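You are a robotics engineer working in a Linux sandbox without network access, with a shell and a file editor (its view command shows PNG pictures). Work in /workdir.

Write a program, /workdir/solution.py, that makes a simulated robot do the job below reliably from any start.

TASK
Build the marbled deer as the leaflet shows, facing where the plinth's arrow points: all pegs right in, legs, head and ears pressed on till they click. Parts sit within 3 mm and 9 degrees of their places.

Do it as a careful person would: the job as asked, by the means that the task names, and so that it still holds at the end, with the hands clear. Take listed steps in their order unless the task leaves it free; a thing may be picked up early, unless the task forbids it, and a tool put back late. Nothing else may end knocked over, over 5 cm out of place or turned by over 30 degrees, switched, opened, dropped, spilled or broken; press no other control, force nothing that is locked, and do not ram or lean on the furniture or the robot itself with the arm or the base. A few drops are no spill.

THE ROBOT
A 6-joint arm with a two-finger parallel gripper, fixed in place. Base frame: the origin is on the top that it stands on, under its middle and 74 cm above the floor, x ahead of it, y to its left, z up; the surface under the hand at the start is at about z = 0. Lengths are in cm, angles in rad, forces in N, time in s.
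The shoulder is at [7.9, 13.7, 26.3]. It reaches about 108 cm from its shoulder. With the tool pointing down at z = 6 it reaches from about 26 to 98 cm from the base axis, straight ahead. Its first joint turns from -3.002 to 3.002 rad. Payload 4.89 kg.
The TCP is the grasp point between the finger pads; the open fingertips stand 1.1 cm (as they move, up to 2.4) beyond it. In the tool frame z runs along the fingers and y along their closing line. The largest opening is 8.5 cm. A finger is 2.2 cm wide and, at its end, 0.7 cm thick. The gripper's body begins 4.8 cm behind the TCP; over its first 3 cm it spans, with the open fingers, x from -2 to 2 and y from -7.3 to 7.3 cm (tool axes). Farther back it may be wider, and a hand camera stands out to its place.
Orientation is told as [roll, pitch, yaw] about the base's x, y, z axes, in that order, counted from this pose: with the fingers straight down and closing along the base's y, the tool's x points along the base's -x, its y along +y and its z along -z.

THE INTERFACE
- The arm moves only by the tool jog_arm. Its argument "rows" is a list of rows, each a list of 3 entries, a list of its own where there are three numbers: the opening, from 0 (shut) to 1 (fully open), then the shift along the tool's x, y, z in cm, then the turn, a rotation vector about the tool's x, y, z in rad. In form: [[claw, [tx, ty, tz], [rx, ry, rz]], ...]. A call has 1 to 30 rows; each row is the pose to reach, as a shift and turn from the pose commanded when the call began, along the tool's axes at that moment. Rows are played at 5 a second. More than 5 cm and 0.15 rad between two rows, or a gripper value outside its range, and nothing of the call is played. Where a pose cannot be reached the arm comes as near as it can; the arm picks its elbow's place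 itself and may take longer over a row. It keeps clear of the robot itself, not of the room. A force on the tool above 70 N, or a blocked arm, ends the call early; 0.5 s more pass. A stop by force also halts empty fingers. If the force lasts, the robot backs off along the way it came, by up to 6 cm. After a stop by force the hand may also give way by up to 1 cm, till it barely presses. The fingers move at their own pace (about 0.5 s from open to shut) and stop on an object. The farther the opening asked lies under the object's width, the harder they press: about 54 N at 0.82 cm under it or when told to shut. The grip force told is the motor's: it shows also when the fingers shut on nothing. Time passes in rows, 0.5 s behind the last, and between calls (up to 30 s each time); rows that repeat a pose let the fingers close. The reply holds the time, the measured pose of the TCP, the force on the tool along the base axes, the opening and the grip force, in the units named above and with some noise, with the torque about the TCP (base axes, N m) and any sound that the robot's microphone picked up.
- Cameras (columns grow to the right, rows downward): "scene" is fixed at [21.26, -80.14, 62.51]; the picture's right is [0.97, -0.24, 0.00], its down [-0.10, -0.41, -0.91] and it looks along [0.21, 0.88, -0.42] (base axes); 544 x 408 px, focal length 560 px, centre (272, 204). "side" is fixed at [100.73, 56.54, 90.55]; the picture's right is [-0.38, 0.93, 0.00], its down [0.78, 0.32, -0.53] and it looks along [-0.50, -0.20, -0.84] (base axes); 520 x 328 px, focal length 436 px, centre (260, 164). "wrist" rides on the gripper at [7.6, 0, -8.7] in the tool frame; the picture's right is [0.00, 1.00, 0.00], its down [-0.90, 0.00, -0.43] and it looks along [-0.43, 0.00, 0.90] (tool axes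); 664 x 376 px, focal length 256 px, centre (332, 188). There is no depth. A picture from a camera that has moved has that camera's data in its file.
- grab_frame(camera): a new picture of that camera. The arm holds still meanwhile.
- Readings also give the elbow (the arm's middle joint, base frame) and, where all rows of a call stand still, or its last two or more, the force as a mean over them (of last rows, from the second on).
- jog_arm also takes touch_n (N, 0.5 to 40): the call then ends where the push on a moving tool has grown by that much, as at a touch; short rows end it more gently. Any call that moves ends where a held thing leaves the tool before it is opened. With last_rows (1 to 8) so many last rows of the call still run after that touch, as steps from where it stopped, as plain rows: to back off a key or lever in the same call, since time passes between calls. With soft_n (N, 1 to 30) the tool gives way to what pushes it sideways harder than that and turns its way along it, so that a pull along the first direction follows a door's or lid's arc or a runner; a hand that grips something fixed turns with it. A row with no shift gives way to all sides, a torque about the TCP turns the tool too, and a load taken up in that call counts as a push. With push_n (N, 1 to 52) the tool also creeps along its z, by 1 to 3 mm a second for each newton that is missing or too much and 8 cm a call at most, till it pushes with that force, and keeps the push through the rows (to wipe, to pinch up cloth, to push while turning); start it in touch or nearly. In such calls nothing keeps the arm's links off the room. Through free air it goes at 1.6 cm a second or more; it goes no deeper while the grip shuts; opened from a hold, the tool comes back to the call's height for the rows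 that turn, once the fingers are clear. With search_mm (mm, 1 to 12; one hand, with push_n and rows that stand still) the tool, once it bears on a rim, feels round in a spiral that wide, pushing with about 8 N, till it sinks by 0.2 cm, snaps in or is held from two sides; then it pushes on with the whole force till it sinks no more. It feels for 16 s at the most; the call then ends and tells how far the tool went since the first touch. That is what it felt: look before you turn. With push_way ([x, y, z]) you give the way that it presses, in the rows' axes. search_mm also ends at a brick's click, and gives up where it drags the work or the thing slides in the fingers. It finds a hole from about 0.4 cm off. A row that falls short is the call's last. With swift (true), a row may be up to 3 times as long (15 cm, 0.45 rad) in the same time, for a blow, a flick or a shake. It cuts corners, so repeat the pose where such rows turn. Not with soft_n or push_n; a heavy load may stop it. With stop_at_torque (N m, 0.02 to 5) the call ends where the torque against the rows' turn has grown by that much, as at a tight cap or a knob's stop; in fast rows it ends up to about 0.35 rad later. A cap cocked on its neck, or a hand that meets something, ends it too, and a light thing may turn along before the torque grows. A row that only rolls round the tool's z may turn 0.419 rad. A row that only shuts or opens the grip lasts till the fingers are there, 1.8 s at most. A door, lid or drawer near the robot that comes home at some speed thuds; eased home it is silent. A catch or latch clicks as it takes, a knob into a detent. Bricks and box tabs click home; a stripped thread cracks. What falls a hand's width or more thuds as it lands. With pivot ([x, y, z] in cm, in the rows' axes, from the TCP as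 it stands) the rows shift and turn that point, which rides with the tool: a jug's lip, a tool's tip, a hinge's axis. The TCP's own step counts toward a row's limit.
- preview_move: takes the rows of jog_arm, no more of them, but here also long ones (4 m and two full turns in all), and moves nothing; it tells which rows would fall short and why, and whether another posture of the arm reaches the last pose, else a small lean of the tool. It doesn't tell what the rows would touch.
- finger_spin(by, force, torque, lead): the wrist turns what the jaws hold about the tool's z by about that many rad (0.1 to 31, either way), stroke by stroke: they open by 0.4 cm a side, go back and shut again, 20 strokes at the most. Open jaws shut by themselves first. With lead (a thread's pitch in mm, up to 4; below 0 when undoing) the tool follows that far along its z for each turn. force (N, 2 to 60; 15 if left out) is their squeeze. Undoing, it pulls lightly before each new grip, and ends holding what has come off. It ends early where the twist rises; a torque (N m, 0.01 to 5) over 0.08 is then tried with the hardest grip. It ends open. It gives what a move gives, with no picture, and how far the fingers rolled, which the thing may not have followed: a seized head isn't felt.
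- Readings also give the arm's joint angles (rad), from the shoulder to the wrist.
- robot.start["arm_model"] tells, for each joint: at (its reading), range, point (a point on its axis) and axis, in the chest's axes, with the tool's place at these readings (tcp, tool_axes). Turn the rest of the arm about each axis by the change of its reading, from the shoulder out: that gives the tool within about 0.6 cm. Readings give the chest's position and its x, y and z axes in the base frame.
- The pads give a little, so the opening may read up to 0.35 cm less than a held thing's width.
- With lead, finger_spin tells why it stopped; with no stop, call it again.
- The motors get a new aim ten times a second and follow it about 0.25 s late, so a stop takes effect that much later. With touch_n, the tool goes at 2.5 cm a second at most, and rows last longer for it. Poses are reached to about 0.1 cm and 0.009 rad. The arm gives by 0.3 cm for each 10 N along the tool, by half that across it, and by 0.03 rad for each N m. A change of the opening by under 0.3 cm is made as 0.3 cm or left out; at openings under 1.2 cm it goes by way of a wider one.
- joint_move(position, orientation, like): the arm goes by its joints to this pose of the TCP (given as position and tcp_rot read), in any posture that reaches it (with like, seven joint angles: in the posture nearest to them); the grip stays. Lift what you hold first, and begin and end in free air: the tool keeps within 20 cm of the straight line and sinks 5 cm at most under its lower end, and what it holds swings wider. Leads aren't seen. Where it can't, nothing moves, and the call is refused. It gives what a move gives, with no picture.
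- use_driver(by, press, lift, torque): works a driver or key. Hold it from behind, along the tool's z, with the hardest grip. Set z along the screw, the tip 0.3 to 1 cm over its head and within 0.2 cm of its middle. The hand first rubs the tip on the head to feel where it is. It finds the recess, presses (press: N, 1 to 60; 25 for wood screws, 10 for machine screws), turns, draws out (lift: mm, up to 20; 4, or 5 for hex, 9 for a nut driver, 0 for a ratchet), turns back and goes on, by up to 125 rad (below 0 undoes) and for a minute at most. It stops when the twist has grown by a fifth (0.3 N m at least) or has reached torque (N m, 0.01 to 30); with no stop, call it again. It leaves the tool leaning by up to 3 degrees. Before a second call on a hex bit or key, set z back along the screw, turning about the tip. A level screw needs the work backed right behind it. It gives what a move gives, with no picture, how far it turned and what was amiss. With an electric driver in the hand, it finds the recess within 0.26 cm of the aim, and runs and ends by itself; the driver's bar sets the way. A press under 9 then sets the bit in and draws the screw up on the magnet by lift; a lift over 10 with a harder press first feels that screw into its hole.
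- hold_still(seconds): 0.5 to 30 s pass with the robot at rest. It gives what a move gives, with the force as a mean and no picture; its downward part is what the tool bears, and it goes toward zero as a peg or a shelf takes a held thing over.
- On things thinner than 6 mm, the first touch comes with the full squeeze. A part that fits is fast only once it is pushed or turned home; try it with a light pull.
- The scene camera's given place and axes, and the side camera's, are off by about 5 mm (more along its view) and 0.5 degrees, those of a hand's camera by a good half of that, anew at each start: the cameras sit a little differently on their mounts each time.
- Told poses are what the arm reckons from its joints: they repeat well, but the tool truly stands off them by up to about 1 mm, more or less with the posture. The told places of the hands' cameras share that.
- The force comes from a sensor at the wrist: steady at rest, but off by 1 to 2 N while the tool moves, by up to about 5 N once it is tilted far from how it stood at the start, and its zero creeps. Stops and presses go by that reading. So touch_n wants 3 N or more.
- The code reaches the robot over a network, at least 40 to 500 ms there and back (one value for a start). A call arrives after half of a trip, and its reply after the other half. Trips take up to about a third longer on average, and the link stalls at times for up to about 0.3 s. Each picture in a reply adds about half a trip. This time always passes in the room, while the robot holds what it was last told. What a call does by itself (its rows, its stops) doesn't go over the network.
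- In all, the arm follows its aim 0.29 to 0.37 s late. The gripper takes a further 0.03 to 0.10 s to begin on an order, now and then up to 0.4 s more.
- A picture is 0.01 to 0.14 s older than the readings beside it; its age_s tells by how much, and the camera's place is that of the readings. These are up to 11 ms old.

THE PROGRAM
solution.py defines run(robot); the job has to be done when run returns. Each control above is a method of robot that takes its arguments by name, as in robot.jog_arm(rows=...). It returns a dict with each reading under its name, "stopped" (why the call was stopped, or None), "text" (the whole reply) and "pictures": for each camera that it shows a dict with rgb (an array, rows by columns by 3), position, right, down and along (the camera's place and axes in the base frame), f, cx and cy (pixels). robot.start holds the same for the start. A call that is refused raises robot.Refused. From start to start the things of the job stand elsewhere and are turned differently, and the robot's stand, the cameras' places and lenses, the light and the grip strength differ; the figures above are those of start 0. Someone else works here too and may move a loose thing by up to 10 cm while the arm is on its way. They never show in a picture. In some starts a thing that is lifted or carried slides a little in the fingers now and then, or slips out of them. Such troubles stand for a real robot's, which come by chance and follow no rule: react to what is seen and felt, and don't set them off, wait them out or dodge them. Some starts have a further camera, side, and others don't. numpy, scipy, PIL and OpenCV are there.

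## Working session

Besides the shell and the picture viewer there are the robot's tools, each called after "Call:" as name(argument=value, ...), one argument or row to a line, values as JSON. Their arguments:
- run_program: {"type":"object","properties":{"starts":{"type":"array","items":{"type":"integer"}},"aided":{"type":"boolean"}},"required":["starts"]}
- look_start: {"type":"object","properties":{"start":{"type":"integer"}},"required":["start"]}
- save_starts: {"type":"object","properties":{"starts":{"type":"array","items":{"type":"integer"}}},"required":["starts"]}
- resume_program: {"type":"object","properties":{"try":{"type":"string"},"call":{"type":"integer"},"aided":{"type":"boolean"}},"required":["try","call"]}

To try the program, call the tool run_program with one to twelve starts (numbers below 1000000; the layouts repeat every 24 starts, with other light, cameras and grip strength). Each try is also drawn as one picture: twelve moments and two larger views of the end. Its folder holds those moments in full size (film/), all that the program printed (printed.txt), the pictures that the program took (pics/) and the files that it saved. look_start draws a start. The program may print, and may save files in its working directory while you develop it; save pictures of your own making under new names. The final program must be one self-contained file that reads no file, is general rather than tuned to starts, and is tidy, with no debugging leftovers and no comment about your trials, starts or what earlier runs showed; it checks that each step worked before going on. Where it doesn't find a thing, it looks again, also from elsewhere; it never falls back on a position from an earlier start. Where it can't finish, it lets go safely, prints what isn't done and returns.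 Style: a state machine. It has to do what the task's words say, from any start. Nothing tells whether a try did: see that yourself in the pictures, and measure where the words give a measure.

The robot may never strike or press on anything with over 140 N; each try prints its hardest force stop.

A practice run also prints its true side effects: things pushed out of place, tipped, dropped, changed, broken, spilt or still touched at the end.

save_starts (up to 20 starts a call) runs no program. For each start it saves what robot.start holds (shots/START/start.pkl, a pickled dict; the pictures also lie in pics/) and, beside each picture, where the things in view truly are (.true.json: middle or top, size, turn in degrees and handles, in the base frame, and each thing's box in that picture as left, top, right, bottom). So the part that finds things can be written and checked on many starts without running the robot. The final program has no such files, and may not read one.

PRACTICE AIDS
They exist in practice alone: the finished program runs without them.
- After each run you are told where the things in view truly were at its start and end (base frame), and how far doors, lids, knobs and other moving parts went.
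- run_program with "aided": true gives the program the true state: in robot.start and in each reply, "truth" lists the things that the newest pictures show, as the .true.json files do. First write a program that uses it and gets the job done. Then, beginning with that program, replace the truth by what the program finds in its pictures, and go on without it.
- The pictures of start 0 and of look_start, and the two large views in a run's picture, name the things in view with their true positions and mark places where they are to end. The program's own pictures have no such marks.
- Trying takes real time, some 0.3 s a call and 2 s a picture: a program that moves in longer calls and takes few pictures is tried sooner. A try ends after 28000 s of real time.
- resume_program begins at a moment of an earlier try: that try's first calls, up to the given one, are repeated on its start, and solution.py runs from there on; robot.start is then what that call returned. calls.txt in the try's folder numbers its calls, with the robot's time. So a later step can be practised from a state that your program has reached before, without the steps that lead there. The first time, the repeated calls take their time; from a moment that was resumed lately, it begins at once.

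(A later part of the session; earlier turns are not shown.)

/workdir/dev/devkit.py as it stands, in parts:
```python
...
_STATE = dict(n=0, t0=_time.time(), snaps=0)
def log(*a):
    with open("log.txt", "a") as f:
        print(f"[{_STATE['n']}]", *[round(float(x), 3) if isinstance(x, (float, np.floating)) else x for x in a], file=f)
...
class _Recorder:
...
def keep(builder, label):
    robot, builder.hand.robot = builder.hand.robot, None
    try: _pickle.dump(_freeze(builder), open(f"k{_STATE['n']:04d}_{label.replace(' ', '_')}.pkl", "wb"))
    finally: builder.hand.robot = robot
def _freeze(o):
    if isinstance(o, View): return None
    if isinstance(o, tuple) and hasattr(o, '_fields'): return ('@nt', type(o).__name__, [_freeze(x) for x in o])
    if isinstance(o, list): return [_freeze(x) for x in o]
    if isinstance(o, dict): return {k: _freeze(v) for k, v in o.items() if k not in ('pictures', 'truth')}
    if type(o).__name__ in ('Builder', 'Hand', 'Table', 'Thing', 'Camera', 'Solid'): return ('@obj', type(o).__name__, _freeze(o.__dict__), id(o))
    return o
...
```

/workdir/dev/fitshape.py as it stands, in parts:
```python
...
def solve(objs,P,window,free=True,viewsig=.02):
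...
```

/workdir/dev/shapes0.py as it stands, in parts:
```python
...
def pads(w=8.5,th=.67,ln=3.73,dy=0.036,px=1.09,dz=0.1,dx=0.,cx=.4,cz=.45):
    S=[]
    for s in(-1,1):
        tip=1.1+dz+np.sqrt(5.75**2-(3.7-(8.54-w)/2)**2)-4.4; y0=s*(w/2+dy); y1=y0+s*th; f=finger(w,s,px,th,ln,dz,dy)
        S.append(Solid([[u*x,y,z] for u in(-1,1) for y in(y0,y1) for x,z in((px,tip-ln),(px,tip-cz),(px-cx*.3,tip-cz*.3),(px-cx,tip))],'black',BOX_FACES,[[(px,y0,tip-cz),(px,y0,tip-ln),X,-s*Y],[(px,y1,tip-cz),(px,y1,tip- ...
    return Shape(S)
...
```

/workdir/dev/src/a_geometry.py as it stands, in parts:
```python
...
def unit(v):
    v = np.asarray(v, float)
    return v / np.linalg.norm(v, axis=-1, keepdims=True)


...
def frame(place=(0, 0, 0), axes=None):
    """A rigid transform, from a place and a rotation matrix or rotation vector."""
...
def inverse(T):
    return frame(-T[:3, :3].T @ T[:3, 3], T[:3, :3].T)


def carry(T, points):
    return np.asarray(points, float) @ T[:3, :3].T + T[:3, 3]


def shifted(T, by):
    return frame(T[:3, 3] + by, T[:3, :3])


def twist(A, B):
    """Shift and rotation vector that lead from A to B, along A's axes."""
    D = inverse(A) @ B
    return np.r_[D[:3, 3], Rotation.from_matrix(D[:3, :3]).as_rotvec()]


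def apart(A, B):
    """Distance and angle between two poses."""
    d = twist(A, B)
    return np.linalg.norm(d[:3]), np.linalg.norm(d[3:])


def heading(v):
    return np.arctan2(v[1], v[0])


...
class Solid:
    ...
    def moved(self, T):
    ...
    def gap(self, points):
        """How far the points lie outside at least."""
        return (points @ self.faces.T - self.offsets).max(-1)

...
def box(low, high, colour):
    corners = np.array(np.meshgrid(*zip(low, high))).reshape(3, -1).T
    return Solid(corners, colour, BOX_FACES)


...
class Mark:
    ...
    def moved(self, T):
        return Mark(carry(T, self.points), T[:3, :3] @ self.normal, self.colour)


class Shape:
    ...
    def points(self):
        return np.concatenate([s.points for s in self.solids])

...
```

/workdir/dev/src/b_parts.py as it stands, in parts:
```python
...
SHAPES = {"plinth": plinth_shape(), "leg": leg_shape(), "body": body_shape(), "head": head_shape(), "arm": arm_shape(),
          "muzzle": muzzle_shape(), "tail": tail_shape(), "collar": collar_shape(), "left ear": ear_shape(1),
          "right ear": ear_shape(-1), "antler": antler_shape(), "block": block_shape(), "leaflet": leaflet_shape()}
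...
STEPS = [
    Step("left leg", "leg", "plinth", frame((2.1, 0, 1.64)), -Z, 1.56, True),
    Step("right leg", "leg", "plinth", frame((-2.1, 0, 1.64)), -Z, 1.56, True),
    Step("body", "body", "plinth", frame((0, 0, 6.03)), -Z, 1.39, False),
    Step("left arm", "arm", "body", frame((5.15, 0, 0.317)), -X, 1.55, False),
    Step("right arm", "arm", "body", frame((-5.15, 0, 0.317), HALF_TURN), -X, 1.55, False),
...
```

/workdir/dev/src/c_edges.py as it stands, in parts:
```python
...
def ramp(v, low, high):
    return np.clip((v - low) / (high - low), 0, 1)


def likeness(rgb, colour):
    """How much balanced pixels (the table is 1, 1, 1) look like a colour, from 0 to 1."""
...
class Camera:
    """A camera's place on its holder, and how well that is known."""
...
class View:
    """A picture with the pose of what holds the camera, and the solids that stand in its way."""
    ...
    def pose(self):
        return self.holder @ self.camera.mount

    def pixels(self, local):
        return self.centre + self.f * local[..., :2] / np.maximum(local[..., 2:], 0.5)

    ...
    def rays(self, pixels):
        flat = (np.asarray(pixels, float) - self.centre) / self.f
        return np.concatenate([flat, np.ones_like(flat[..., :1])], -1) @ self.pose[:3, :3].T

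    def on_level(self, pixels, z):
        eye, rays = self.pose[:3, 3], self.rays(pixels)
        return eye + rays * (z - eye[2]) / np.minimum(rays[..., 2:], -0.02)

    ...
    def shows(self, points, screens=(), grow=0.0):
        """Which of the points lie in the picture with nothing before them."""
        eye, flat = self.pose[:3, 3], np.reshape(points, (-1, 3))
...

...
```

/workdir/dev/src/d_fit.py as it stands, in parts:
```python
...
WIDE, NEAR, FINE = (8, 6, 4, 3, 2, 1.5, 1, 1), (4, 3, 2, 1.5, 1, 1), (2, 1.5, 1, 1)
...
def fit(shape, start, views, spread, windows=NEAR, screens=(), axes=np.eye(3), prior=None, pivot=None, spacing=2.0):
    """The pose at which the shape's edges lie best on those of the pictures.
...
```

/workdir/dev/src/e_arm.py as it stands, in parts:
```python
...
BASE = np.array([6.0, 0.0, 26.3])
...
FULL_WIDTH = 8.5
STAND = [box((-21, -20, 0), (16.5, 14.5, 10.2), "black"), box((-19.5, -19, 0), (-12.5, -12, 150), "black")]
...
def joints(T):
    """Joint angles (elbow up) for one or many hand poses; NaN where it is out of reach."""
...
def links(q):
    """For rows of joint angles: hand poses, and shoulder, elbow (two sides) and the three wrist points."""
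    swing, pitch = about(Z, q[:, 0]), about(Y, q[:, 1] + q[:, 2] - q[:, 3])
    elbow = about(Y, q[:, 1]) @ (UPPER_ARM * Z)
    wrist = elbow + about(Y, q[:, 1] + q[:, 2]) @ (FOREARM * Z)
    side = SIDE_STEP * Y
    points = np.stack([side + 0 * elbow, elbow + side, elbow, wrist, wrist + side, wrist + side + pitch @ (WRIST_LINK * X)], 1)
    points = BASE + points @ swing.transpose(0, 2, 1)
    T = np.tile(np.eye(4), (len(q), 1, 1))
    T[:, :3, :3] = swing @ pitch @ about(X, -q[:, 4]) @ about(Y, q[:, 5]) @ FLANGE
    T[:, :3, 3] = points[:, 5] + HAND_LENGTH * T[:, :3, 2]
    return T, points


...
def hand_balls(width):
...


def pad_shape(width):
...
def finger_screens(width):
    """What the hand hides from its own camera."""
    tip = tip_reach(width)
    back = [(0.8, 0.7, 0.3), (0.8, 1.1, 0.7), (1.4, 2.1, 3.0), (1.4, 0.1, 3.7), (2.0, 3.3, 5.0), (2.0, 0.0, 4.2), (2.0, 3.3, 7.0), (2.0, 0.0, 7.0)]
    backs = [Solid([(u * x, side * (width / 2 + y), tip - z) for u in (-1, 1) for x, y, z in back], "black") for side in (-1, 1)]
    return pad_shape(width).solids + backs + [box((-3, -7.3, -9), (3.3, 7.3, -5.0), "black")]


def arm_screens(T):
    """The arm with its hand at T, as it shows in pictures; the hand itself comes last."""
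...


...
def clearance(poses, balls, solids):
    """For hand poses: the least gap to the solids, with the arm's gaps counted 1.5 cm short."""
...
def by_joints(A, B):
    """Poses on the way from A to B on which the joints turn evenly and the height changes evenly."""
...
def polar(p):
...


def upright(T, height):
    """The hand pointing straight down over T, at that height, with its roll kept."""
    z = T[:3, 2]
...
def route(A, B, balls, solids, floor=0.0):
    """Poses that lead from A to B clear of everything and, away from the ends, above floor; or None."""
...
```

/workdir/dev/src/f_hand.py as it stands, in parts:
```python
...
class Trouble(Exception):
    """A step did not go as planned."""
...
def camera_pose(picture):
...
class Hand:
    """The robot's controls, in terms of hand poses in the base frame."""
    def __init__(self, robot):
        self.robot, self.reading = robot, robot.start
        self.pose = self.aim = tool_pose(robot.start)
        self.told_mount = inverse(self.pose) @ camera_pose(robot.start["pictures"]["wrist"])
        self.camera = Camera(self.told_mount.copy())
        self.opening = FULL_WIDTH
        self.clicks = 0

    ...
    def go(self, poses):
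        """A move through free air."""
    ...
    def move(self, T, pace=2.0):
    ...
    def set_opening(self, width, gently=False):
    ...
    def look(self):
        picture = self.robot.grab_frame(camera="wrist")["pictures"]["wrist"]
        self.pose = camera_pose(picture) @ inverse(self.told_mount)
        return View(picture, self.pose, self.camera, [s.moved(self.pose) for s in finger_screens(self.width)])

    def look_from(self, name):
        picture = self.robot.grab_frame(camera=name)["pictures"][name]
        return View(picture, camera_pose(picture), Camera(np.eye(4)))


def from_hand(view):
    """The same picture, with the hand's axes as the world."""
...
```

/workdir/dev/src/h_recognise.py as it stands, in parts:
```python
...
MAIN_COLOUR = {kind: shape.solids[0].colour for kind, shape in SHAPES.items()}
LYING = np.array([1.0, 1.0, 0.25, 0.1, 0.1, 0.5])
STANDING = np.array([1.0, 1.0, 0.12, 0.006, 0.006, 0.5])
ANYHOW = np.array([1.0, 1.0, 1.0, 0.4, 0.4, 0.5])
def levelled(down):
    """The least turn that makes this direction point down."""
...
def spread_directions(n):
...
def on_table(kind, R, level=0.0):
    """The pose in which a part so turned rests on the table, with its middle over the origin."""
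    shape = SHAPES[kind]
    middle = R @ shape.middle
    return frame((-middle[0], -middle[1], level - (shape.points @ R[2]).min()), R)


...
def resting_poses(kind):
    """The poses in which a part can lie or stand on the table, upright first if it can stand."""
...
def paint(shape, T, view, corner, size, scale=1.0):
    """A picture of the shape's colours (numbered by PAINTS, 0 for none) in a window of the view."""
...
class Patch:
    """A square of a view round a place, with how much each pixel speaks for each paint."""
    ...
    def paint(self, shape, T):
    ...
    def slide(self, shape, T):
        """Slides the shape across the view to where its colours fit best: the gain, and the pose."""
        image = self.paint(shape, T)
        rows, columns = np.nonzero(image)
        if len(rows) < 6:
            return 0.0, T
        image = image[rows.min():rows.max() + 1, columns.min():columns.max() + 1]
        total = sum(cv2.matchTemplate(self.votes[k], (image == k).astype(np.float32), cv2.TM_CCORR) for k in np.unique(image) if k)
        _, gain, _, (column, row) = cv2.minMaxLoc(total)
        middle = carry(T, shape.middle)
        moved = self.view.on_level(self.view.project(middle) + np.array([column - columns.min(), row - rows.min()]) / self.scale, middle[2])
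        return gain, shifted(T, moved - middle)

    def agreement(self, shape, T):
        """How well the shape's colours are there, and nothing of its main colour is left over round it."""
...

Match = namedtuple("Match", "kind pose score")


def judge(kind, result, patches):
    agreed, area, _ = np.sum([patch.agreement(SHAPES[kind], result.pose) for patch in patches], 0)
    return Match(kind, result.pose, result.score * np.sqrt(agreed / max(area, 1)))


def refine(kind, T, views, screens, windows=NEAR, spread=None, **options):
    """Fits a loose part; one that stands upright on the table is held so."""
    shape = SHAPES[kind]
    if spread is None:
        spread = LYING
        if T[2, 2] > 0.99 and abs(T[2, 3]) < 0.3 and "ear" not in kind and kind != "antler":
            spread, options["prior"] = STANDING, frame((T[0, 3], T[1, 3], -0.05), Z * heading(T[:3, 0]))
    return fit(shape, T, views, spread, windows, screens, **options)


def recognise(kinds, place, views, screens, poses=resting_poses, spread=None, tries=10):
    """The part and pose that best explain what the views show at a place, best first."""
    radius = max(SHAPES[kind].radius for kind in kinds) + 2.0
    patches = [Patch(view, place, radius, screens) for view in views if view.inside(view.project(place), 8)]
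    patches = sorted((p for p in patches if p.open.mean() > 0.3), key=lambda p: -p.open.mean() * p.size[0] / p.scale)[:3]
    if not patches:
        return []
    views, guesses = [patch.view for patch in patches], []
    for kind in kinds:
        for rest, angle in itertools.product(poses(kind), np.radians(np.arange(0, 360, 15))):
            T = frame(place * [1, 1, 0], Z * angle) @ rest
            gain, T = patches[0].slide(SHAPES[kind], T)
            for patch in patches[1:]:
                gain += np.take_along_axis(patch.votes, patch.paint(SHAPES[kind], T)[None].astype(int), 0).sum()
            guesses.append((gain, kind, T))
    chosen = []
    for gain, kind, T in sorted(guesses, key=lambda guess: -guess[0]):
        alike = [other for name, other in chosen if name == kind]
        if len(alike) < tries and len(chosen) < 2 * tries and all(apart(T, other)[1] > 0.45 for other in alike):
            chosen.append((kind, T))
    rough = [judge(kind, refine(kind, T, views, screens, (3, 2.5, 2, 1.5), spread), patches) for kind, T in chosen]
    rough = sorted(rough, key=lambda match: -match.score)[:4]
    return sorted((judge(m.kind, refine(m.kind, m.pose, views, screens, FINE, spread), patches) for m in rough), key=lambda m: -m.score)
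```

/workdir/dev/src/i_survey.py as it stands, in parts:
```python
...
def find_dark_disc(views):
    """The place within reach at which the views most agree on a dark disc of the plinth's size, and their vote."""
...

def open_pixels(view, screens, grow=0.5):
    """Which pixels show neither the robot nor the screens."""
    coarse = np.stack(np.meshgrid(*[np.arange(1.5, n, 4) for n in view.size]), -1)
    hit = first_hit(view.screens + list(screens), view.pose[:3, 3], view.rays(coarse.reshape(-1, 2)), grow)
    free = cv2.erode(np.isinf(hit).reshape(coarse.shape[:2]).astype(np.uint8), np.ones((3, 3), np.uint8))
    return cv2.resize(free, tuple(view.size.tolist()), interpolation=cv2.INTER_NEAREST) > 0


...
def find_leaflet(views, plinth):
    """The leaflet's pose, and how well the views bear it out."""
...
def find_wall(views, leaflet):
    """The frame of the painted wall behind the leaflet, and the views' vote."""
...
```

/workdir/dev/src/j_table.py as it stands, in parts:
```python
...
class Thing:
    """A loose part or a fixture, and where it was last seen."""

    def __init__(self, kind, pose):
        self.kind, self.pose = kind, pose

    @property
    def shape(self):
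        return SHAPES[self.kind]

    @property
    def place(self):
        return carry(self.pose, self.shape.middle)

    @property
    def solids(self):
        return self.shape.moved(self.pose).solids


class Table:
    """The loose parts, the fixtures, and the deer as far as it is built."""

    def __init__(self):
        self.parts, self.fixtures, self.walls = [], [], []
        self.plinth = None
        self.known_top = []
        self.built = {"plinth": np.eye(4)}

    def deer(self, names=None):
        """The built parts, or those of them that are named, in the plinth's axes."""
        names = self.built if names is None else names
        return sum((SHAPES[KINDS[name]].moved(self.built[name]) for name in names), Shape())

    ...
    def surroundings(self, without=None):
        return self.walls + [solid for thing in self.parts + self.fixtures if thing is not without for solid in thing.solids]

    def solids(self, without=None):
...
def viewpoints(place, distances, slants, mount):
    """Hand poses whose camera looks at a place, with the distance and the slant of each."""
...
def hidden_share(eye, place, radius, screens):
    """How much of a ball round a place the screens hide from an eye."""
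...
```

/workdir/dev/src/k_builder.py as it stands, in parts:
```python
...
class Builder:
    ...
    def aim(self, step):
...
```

View /tmp/a.png

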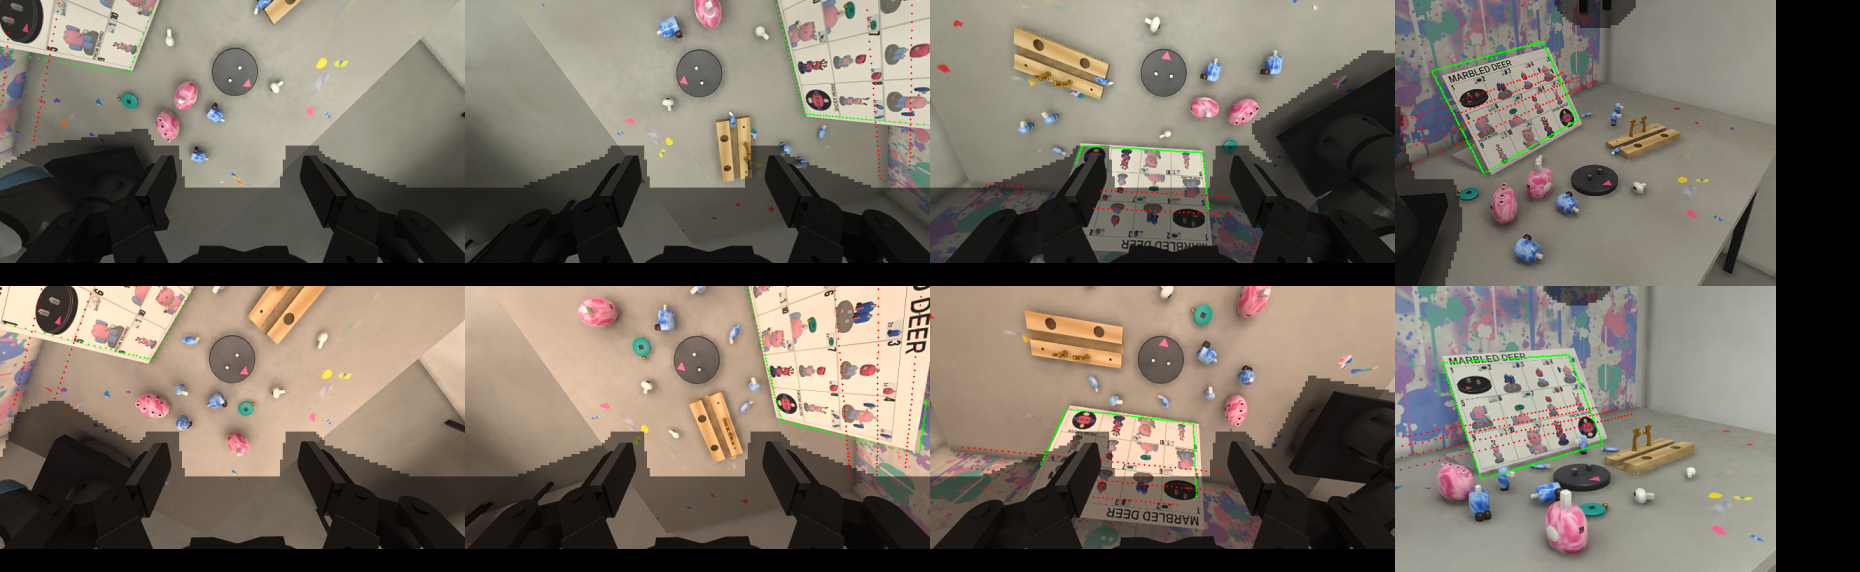

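```bash
cd /workdir; cp -r dev/src /tmp/src_backup_ctx3; python3 - <<'E'
p='/workdir/dev/src/e_arm.py'; s=open(p).read()
s=s.replace("box((-3, -7.3, -9), (3.3, 7.3, -5.0), \"black\")","box((-2.1, -7.3, -8), (2.1, 7.3, -4.7), \"black\")")
open(p,'w').write(s)
p='/workdir/dev/src/f_hand.py'; s=open(p).read()
s=s.replace("        return View(picture, self.pose, self.camera, [s.moved(self.pose) for s in finger_screens(self.width)])",
"        return View(picture, self.pose, self.camera, [s.moved(self.pose) for s in finger_screens(self.width)] + arm_screens(self.pose)[:-1])")
s=s.replace("return View(picture, camera_pose(picture), Camera(np.eye(4)))","return View(picture, camera_pose(picture), Camera(np.eye(4)), arm_screens(self.pose))")
open(p,'w').write(s)
p='/workdir/dev/src/i_survey.py'; s=open(p).read()
s=s.replace("def open_pixels(view, screens, grow=0.5):","def open_pixels(view, screens):").replace("view.rays(coarse.reshape(-1, 2)), grow)","view.rays(coarse.reshape(-1, 2)), 0.15)")
s+='''

# For each main colour: the usual height of such a thing's middle, and the least area that it shows.
BLOBS = {"wood": (2.0, 40), "pink": (3.5, 8), "teal": (0.5, 4), "gold": (5.0, 0.8), "blue": (1.5, 1.2), "white": (1.0, 1.0)}
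Spot = namedtuple("Spot", "colour place area distance")


def colour_spots(view, colour, screens):
    """The patches of a colour in a view that are not on the screens."""
    height, least = BLOBS[colour]
    like = likeness(cv2.GaussianBlur(view.rgb, (0, 0), 0.8), colour)
    if colour == "white":
        light = np.clip(view.rgb.mean(-1) * 100, 0, 255).astype(np.uint8)
        like = like * ramp(cv2.GaussianBlur(light, (0, 0), 1) / (cv2.medianBlur(light, 61) + 1.0), 1.04, 1.14)
    mask = cv2.morphologyEx((like > 0.5).astype(np.uint8), cv2.MORPH_CLOSE, np.ones((3, 3), np.uint8)) * open_pixels(view, screens)
    _, _, stats, middles = cv2.connectedComponentsWithStats(mask)
    places, eye = view.on_level(middles[1:], height), view.pose[:3, 3]
    depths, distances = (places - eye) @ view.pose[:3, 2], np.linalg.norm(places - eye, axis=1)
    areas = stats[1:, cv2.CC_STAT_AREA] * depths ** 3 / distances / view.f ** 2
    return [Spot(colour, *spot) for spot in zip(places, areas, distances) if spot[1] > least and 15 < polar(spot[0])[0] < 110]
'''
open(p,'w').write(s)

p='/workdir/dev/src/h_recognise.py'; s=open(p).read()
i=s.index('Match = namedtuple')
s=s[:i]+'''Match = namedtuple("Match", "kind pose score")


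def judge(kind, result, patches):
    agreed, area, shown = np.transpose([patch.agreement(SHAPES[kind], result.pose) for patch in patches])
    return Match(kind, result.pose, result.score * np.sqrt(agreed.sum() / max(area.sum(), 1)) * ramp(shown.sum(), 0.2, 0.8))


def refine(kind, T, views, screens, windows=NEAR):
    """Fits a loose thing; one that is about to rest on the table is held to that."""
    shape = SHAPES[kind]
    if abs(T[2, 3] + (shape.points @ T[2, :3]).min()) > 0.3:
        return fit(shape, T, views, ANYHOW, windows, screens)
    if T[2, 2] > 0.99 and abs(T[2, 3]) < 0.3:
        return fit(shape, T, views, STANDING, windows, screens, prior=frame((T[0, 3], T[1, 3], -0.05), Z * heading(T[:3, 0])))
    return fit(shape, T, views, LYING, windows, screens)


def best_patches(place, radius, views, screens, count):
    """Patches round a place from the views that show it best, each from another side."""
    ball = place + 0.4 * radius * np.array([0 * X, X, -X, Y, -Y, Z])
    sights = np.array([place - view.pose[:3, 3] for view in views])
    merit = np.array([view.shows(ball, screens).mean() ** 2 for view in views]) / np.linalg.norm(sights, axis=1)
    patches = []
    while len(patches) < count and merit.max() > 0:
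        patches.append(Patch(views[merit.argmax()], place, radius, screens))
        merit = merit * ramp(unit(sights) @ unit(sights[merit.argmax()]), 0.995, 0.9)
    return patches


def crossing(eyes, points):
    """The point nearest to the lines from the eyes through the points."""
    across = [np.eye(3) - np.outer(way, way) for way in unit(np.subtract(points, eyes))]
    return np.linalg.solve(sum(across) + 1e-3 * np.eye(3), sum(a @ p for a, p in zip(across, points)) + 1e-3 * points[0])


def guesses(kind, place, patches, raised):
    """Poses of a thing near a place, with how well their colours fit: on the table, or raised and turned anyhow."""
    shape = SHAPES[kind]
    rests = [on_table(kind, levelled(down), 1.0) for down in np.r_[[-Z], spread_directions(40)]] if raised else resting_poses(kind)
    for rest, angle in itertools.product(rests, np.radians(np.arange(0, 360, 20 if raised else 15))):
        T = patches[0].slide(shape, frame(place * [1, 1, 0], Z * angle) @ rest)
        if raised:
            middles = [carry(other, shape.middle) for other in (T, patches[1].slide(shape, T))]
            T = shifted(T, crossing([patch.view.pose[:3, 3] for patch in patches[:2]], middles) - middles[0])
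        if T[2, 3] + (shape.points @ T[2, :3]).min() > -0.5:
            yield sum(patch.gain(shape, T) for patch in patches), kind, T


def recognise(kinds, place, views, screens, raised=False, tries=10):
    """The things and poses that best explain what the views show at a place, best first."""
    patches = best_patches(place, max(SHAPES[kind].radius for kind in kinds) + 2.0, views, screens, 3)
    if len(patches) < 2:
        return []
    views, chosen = [patch.view for patch in patches], []
    for gain, kind, T in sorted((g for kind in kinds for g in guesses(kind, place, patches, raised)), key=lambda guess: -guess[0]):
        alike = [other for name, other in chosen if name == kind]
        if len(alike) < tries and len(chosen) < 2 * tries and all(apart(T, other)[1] > 0.45 for other in alike):
            chosen.append((kind, T))
    rough = [judge(kind, refine(kind, T, views, screens, (3, 2.5, 2, 1.5)), patches) for kind, T in chosen]
    rough = sorted(rough, key=lambda match: -match.score)[:4]
    return sorted((judge(m.kind, refine(m.kind, m.pose, views, screens, FINE), patches) for m in rough), key=lambda m: -m.score)
'''
s=s.replace('''        """Slides the shape across the view to where its colours fit best: the gain, and the pose."""''','''        """Slides the shape across the view to where its colours fit best."""''')
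s=s.replace("            return 0.0, T\n","            return T\n").replace("        _, gain, _, (column, row) = cv2.minMaxLoc(total)","        column, row = cv2.minMaxLoc(total)[3]").replace("        return gain, shifted(T, moved - middle)\n",'''        return shifted(T, moved - middle)

    def gain(self, shape, T):
        return np.take_along_axis(self.votes, self.paint(shape, T)[None].astype(int), 0).sum()
''')
s=s.replace('''    shape = SHAPES[kind]
    bulk =''','''    shape = SHAPES[kind]
    if kind in ("plinth", "block"):
        return [on_table(kind, np.eye(3))]
    bulk =''')
open(p,'w').write(s)
E
cat > dev/src/k_scout.py <<'E'
# ---------------------------------------------------------------- looking round

ON_TABLE = np.array([1.0, 1.0, 0.1, 0.004, 0.004, 0.2])
LOOKOUT_HEIGHT = 45.0
UNKNOWN_GROUND = box((-150, -150, 0), (150, 150, 9.5), "none")
SURE, DOUBTFUL = 0.75, 0.5


class Scout:
    """Moves the hand about, and finds out with its camera how things lie."""

    def __init__(self, robot):
        self.hand, self.table = Hand(robot), Table()
        self.held = None

    def balls(self):
        balls = hand_balls(self.hand.width)
        if self.held is None:
            return balls
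        return np.r_[balls, [np.r_[solid.middle, 0.9 * solid.radius] for solid in self.held.solids]]

    def obstacles(self):
        """What the hand has to keep clear of: while a part is missing, it may be anywhere on the table."""
        return self.table.solids() + [UNKNOWN_GROUND] * (not self.table.surveyed)

    def travel(self, T):
        poses = route(self.hand.aim, T, self.balls(), self.obstacles(), 12.5 if self.held is None else 0.0)
        if poses is not None:
            self.hand.go(poses)
        return poses is not None

    def look(self):
        view = self.hand.look()
        view.bare = from_hand(view)
        if self.held is not None:
            view.screens = view.screens + [solid.moved(view.holder) for solid in self.held.solids]
        return view

    def look_at(self, place, distance, earlier=(), slant=0.0, screens=(), towards=None):
        """A picture of a place, from another side than the earlier views or along towards."""
        mount = self.hand.camera.mount
        poses, distances, slants = viewpoints(place, distance + np.array([0, 3, 7, 13, 22]), (-0.4, 0, 0.25, 0.5, 0.75), mount)
        gaps = clearance(poses, self.balls(), self.obstacles())
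        sights = (poses @ mount)[:, :3, 2]
        cost = 0.25 * np.abs(np.nan_to_num(joints(poses)) - joints(self.hand.aim)).max(1) + 0.15 * (distances - distance) + 1.5 * np.abs(slants - slant)
        for view in earlier:
            cost += 3 * ramp(sights @ unit(place - view.pose[:3, 3]), 0.8, 1.0)
        if towards is not None:
            cost += 6 * (1 - sights @ towards)
        some = sorted(np.flatnonzero(gaps > 1.2), key=lambda i: cost[i])[:60]
        for i in sorted(some, key=lambda i: cost[i] + 4 * hidden_share((poses[i] @ mount)[:3, 3], place, 1.5, screens))[:8]:
            if self.travel(poses[i]):
                return self.look()
        raise Trouble("there is no way to a place to look from")

    # ------------------------------------------------------------ the fixtures

    def look_round(self, place):
        """Three pictures to all sides from high above a place."""
        hand, views = self.hand, []
        hand.go(by_joints(hand.aim, upright(frame(place, hand.aim[:3, :3]), LOOKOUT_HEIGHT)))
        q = joints(hand.aim)
        for roll in np.array([2.1, 0, -2.1]) * np.sign(q[5] + 1e-6):
            hand.move(hand.aim @ frame(axes=Z * 0) if False else links(np.r_[q[:5], roll][None])[0][0])
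            views.append(self.look())
        return views + [hand.look_from(name) for name in hand.fixed_cameras]

    def find_fixtures(self):
        """Finds the plinth, the leaflet and the wall; returns the pictures taken."""
        hand, table = self.hand, self.table
        hand.move(shifted(hand.aim, Z * max(LOOKOUT_HEIGHT - hand.aim[2, 3], 0)))
        self.find_pads()
        views = self.look_round(hand.aim[:3, 3])
        place, vote = find_dark_disc(views)
        log("disc", place, vote)
        if vote < 0.4:
            raise Trouble("the plinth is not in sight")
        views = [view for view in views if view.camera is hand.camera] + self.look_round(place)
        match = recognise(["plinth"], place, views, [], tries=4)[0]
        leaflet, vote = find_leaflet(views, place)
        log("plinth", match.score, match.pose[:3, 3], "leaflet", leaflet.score, vote)
        if match.score < 0.3 or vote < 0.3:
            raise Trouble("the plinth and the leaflet can't be made out")
        table.plinth, table.leaflet = match.pose, Thing("leaflet", leaflet.pose)
        table.walls = [box((-25, 12, 0), (80, 40, 150), "none").moved(leaflet.pose)]
        for side in (-1, 1):
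            views.append(self.look_at(carry(leaflet.pose, (10 * side, 5, 22)), 35, slant=0.6, towards=leaflet.pose[:3, :3] @ unit([0, 1, -0.6])))
        leaflet, vote = find_leaflet(views, place)
        wall, wall_vote = find_wall(views, leaflet.pose)
        log("leaflet", leaflet.score, vote, leaflet.pose[:3, 3], "wall", wall_vote, twist(leaflet.pose, wall))
        table.leaflet.pose = leaflet.pose
        if wall_vote > 0.1:
            table.walls = [box((-150, -0.5, 0), (150, 40, 150), "none").moved(wall)]
        return views

    def find_pads(self):
        """Finds roughly where the camera truly sits, from how the pads show in it."""
        hand, self.pads = self.hand, []
        for width in (2.5, FULL_WIDTH):
            hand.set_opening(width)
            view = from_hand(hand.look())
            view.screens = []
            self.pads.append([pad_shape(hand.width), np.eye(4), [view], [0.01] * 3 + [1e-3] * 3])
        calibrate(hand.camera, self.pads, WIDE)

    def calibrate(self, distance, earlier):
        """Finds where the camera truly sits, from the pads and from the plinth seen from all sides."""
        hand, table, views = self.hand, self.table, []
        for slant in (0, 0, 0, 0.4):
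            views.append(self.look_at(carry(table.plinth, 1.6 * Z), distance, views, slant, table.surroundings()))
        screened = [view.behind(table.surroundings()) for view in views + earlier]
        plinth = [table.deer(), fit(table.deer(), table.plinth, screened, ON_TABLE, WIDE).pose, screened, [1, 1, 1, 0.003, 0.003, 0.2]]
        calibrate(hand.camera, self.pads + [plinth], NEAR + FINE)
        table.plinth = plinth[1]
        log("camera", twist(hand.told_mount, hand.camera.mount), "plinth", table.plinth[:3, 3])
        return views

    # ------------------------------------------------------------ the loose things

    def identify(self, kinds, place, views):
        """What of these kinds lies at a place, or None; adds pictures until two near ones show the place."""
        table, radius = self.table, min(SHAPES[kind].radius for kind in kinds)
        screens = table.solids()
        for _ in range(2):
            near = [p.view for p in best_patches(place, radius, views, screens, 2) if np.linalg.norm(p.view.pose[:3, 3] - place) < 30 + 2 * radius]
            if len(near) < 2 or unit(place - near[0].pose[:3, 3]) @ unit(place - near[1].pose[:3, 3]) > 0.93:
                views.append(self.look_at(place, 21 + radius, near[:1], screens=screens))
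        matches = recognise(kinds, place, views, screens)
        if table.is_uneven(place) and max([m.score for m in matches], default=0) < 0.9:
            matches += recognise(kinds, place, views, screens, raised=True)
        return max(matches, key=lambda match: match.score, default=None)

    def sort_out(self, views, tried):
        """Goes through the patches of colour that nothing known explains, as long as things of that colour are missing."""
        table = self.table
        for colour in BLOBS:
            while kinds := [kind for kind in table.missing(SURE) if MAIN_COLOUR[kind] == colour]:
                screens = table.explaining(colour)
                spots = [spot for view in views if view.camera is self.hand.camera for spot in colour_spots(view, colour, screens)
                         if all(other.colour != colour or np.linalg.norm(spot.place - other.place) > 3 for other in tried)]
                if not spots:
                    break
                tried.append(max(spots, key=lambda spot: min(spot.area, 10 * BLOBS[colour][1]) / spot.distance))
                try:
                    match = self.identify([kind for kind in table.wanted() if MAIN_COLOUR[kind] == colour], tried[-1].place, views)
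                except Trouble:
                    continue
                log("spot", colour, tried[-1].place, tried[-1].area, match and (match.kind, round(match.score, 2), match.pose[2].round(2)))
                if match and match.score > DOUBTFUL:
                    table.add(Thing(match.kind, match.pose, match.score))

    def search(self, views, focus):
        """Finds the missing things: in these views, and then in new ones, farther and farther from the focus."""
        table, tried = self.table, []
        unseen = sorted(table.ground(), key=lambda place: np.linalg.norm(place - focus))
        while True:
            self.sort_out(views, tried)
            screens = table.solids()
            for view in views:
                if unseen and view.camera is self.hand.camera:
                    near = np.linalg.norm(unseen - view.pose[:3, 3], axis=1) < 62
                    unseen = list(itertools.compress(unseen, ~(near & view.shows(unseen, screens))))
            if not unseen or not table.missing(DOUBTFUL):
                return
            place = unseen.pop(0)
            log("search", place, table.missing(DOUBTFUL))
            try:
                views.append(self.look_at(place, 35, slant=-0.4, screens=screens))
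            except Trouble:
                continue
E
python3 - <<'E'
p='/workdir/dev/src/k_scout.py'; s=open(p).read()
s=s.replace("            hand.move(hand.aim @ frame(axes=Z * 0) if False else links(np.r_[q[:5], roll][None])[0][0])","            hand.go(by_joints(hand.aim, links(np.r_[q[:5], roll][None])[0][0]))")
open(p,'w').write(s)
p='/workdir/dev/src/f_hand.py'; s=open(p).read()
s=s.replace("        self.opening = FULL_WIDTH\n","        self.fixed_cameras = [name for name in robot.start[\"pictures\"] if name != \"wrist\"]\n        self.opening = FULL_WIDTH\n")
open(p,'w').write(s)
p='/workdir/dev/src/c_edges.py'; s=open(p).read()
s=s.replace('''    def pixels(self, local):''','''    def behind(self, screens):
        other = copy.copy(self)
        other.screens = self.screens + list(screens)
        return other

    def pixels(self, local):''')
open(p,'w').write(s)
p='/workdir/dev/src/j_table.py'; s=open(p).read()
s=s.replace('''    def __init__(self, kind, pose):
        self.kind, self.pose = kind, pose
''','''    def __init__(self, kind, pose, score=1.0):
        self.kind, self.pose, self.score = kind, pose, score
''').replace('"""A loose part or a fixture, and where it was last seen."""','"""A loose thing, where it was last seen, and how well it was made out there."""')
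i,j=s.index('class Table:'),s.index('    def deer(')
s=s[:i]+'''def family(kind):
    return kind.split()[-1]


class Table:
    """The loose things, the fixtures, and the deer as far as it is built."""

    def __init__(self):
        self.things, self.walls, self.known_top = [], [], []
        self.plinth = self.leaflet = None
        self.built = {"plinth": np.eye(4)}
        self.surveyed = False

    def wanted(self):
        """The kinds of the things that should be lying loose, each as often as it is there."""
        return ["block"] + [step.kind for step in STEPS if step.name not in self.built]

    def like(self, kind):
        return [thing for thing in self.things if family(thing.kind) == family(kind)]

    def share(self, kind):
        return sum(family(other) == family(kind) for other in self.wanted())

    def missing(self, score):
        """The kinds of which too few have been made out that well."""
        return sorted({kind for kind in self.wanted() if sum(thing.score > score for thing in self.like(kind)) < self.share(kind)})

    def add(self, thing):
        """Notes a thing; where that makes one too many of its kind, the least certain goes."""
        self.things.append(thing)
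        self.known_top.append(thing.place)
        if len(self.like(thing.kind)) > self.share(thing.kind):
            self.things.remove(min(self.like(thing.kind), key=lambda other: other.score))

    def supports(self):
        """The solids that a part may come to lie on."""
        return [SHAPES["plinth"].solids[0].moved(self.plinth)] + [solid for thing in self.like("block") for solid in thing.solids]

    def is_uneven(self, place):
        return min(solid.gap(place * [1, 1, 0]) for solid in self.supports()) < 4

    def explaining(self, colour):
        """The known solids that account for a patch of that colour in a picture."""
        return [solid for solid in self.solids() if solid.radius < 6 or solid.colour in (colour, "white", "none")]

    def ground(self):
        """Places all over the table round the plinth."""
        steps = np.arange(-56, 57, 4)
        places = np.array([carry(self.plinth, (x, y, 1)) for x in steps for y in steps if np.hypot(x, y) < 58])
        room = np.min([solid.gap(places) for solid in self.solids() + STAND], 0)
        behind = (np.abs(carry(inverse(self.leaflet.pose), places)[:, 0]) < 21) & (carry(inverse(self.leaflet.pose), places)[:, 1] > -9)
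        return places[(room > 0.5) & ~behind & (np.linalg.norm(places[:, :2] - BASE[:2], axis=1) < 102)]

'''+s[j:]
s=s.replace("        return self.walls + [solid for thing in self.parts + self.fixtures if thing is not without for solid in thing.solids]","        return self.walls + [solid for thing in self.things + [self.leaflet] if thing not in (without, None) for solid in thing.solids]")
s=s.replace("        self.things, self.walls","        self.things, self.walls")
s=s.replace("def wanted(self):\n        \"\"\"The kinds of the things that should be lying loose, each as often as it is there.\"\"\"","def wanted(self):\n        \"\"\"The kinds of the things that should be lying loose, each as often as it is there.\"\"\"")
open(p,'w').write(s)
p='/workdir/dev/src/k_scout.py'; s=open(p).read()
s=s.replace("self.identify([kind for kind in table.wanted() if MAIN_COLOUR[kind] == colour]","self.identify(sorted({kind for kind in table.wanted() if MAIN_COLOUR[kind] == colour})")
s=s.replace("while kinds := [kind for kind in table.missing(SURE) if MAIN_COLOUR[kind] == colour]:","while any(MAIN_COLOUR[kind] == colour for kind in table.missing(SURE)):")
open(p,'w').write(s)
E
mv dev/src/k_builder.py dev/old_builder.py
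cat > dev/main_survey.py <<'E'
class _Truth:
    def __init__(s, robot): s.r, s.start, s.Refused, s.seen = robot, robot.start, robot.Refused, {}; s.note(robot.start)
    def note(s, r):
        for t in r.get('truth', []): s.seen[t['name'] + str(np.round(t['centre']))] = t
        return r
    def __getattr__(s, name): return lambda **kw: s.note(getattr(s.r, name)(**kw))
def run(robot):
    tr = _Truth(robot); b = Scout(_Recorder(tr))
    try:
        views = b.find_fixtures()
        views += b.calibrate(21, [])
        b.search(views, b.table.plinth[:3, 3])
        log('missing', b.table.missing(DOUBTFUL), b.table.missing(SURE), round(_time.time() - _STATE['t0']))
    except Exception:
        log(_tb.format_exc()); print(_tb.format_exc()[-300:])
    keep(b, 'survey'); _pickle.dump(list(tr.seen.values()), open('truth.pkl', 'wb'))
E
sed -i "s/('Builder', 'Hand',/('Builder', 'Scout', 'Shape', 'Mark', 'Hand',/" dev/devkit.py
python3 dev/build.py dev main_survey.py
```

```text
1779 lines
```

Call:
run_program(
  starts=[38,45],
  aided=true,
)

```text
start 38: the program ran to its end; ended at 1975 s after 429 calls; force stops 0; side effects: none; picture: runs/017_start38/film.png
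truly, at the start (base frame, cm): deer plinth middle [57.0, -18.5, 1.6], turned -39.0 degrees; deer body middle [28.4, -10.7, 4.6], turned 120.0 degrees; bell collar middle [42.7, -38.8, 0.6], turned -74.0 degrees; deer antler middle [78.7, -8.8, 4.3], turned -4.0 degrees; deer arm middle [80.0, -3.3, 2.7], turned -17.0 degrees; deer antler middle [83.2, -9.1, 4.3], turned 176.0 degrees; deer arm middle [87.1, -31.2, 2.7], turned 83.0 degrees; deer muzzle middle [72.6, -38.9, 1.3], turned 164.0 degrees; deer tail middle [55.8, -33.1, 1.0], turned -6.0 degrees; deer leg middle [42.1, -29.5, 1.6], turned 169.0 degrees; deer leg middle [41.9, -21.9, 2.9], turned 16.0 degrees; deer head middle [40.1, -10.9, 3.4], turned -85.0 degrees; deer ear middle [70.9, -8.2, 3.0], turned -4.0 degrees; deer ear middle [88.0, 0.1, 0.5], turned -23.0 degrees; leaflet middle [61.8, 11.5, 13.3], turned 0.0 degrees; parts block middle [80.7, -12.2, 1.2], turned -4.0 degrees
truly, at the end (base frame, cm): deer plinth middle [57.0, -18.5, 1.6], turned -39.0 degrees; deer body middle [28.4, -10.7, 4.6], turned 120.0 degrees; bell collar middle [42.7, -38.8, 0.6], turned -74.0 degrees; deer antler middle [78.7, -8.8, 4.3], turned -4.0 degrees; deer arm middle [80.0, -3.3, 2.7], turned -17.0 degrees; deer antler middle [83.2, -9.1, 4.3], turned 176.0 degrees; deer arm middle [87.1, -31.2, 2.7], turned 83.0 degrees; deer muzzle middle [72.6, -38.9, 1.3], turned 164.0 degrees; deer tail middle [55.8, -33.1, 1.0], turned -6.0 degrees; deer leg middle [42.1, -29.5, 1.6], turned 169.0 degrees; deer leg middle [41.9, -21.9, 2.9], turned 16.0 degrees; deer head middle [40.1, -10.9, 3.4], turned -85.0 degrees; deer ear middle [70.9, -8.2, 3.0], turned -4.0 degrees; deer ear middle [88.0, 0.1, 0.5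], turned -23.0 degrees

start 45: the program ran to its end; ended at 1180 s after 285 calls; force stops 0; side effects: none; picture: runs/017_start45/film.png
truly, at the start (base frame, cm): deer plinth middle [13.5, 61.7, 1.6], turned -95.0 degrees; deer body middle [10.7, 46.8, 4.6], turned -2.0 degrees; bell collar middle [27.2, 35.3, 0.6], turned 29.0 degrees; deer antler middle [15.9, 82.8, 4.3], turned 88.0 degrees; deer arm middle [19.9, 82.0, 3.1], turned 171.0 degrees; deer antler middle [16.1, 87.3, 4.3], turned -92.0 degrees; deer arm middle [8.6, 81.9, 2.7], turned 9.0 degrees; deer muzzle middle [34.8, 68.6, 1.3], turned 172.0 degrees; deer tail middle [35.2, 84.7, 1.0], turned 170.0 degrees; deer leg middle [26.2, 52.9, 1.6], turned 152.0 degrees; deer leg middle [40.7, 46.7, 1.6], turned -55.0 degrees; deer head middle [13.5, 31.2, 3.4], turned 154.0 degrees; deer ear middle [15.5, 74.9, 3.0], turned 88.0 degrees; deer ear middle [9.4, 76.0, 0.5], turned -70.0 degrees; leaflet middle [-5.3, 60.0, 13.3], turned 90.0 degrees; parts block middle [19.2, 84.9, 1.2], turned 88.0 degrees
truly, at the end (base frame, cm): deer plinth middle [13.5, 61.7, 1.6], turned -95.0 degrees; deer body middle [10.7, 46.8, 4.6], turned -2.0 degrees; bell collar middle [27.2, 35.3, 0.6], turned 29.0 degrees; deer antler middle [15.9, 82.8, 4.3], turned 88.0 degrees; deer arm middle [19.9, 82.0, 3.1], turned 171.0 degrees; deer antler middle [16.1, 87.3, 4.3], turned -92.0 degrees; deer arm middle [8.6, 81.9, 2.7], turned 9.0 degrees; deer muzzle middle [34.8, 68.6, 1.3], turned 172.0 degrees; deer tail middle [35.2, 84.7, 1.0], turned 170.0 degrees; deer leg middle [26.2, 52.9, 1.6], turned 152.0 degrees; deer leg middle [40.7, 46.7, 1.6], turned -55.0 degrees; deer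 head middle [13.5, 31.2, 3.4], turned 154.0 degrees; deer ear middle [15.5, 74.9, 3.0], turned 88.0 degrees; deer ear middle [9.4, 76.0, 0.5], turned -70.0 degrees; parts block middle [19.2, 84.9, 1.2], turned 88.0 degrees
```

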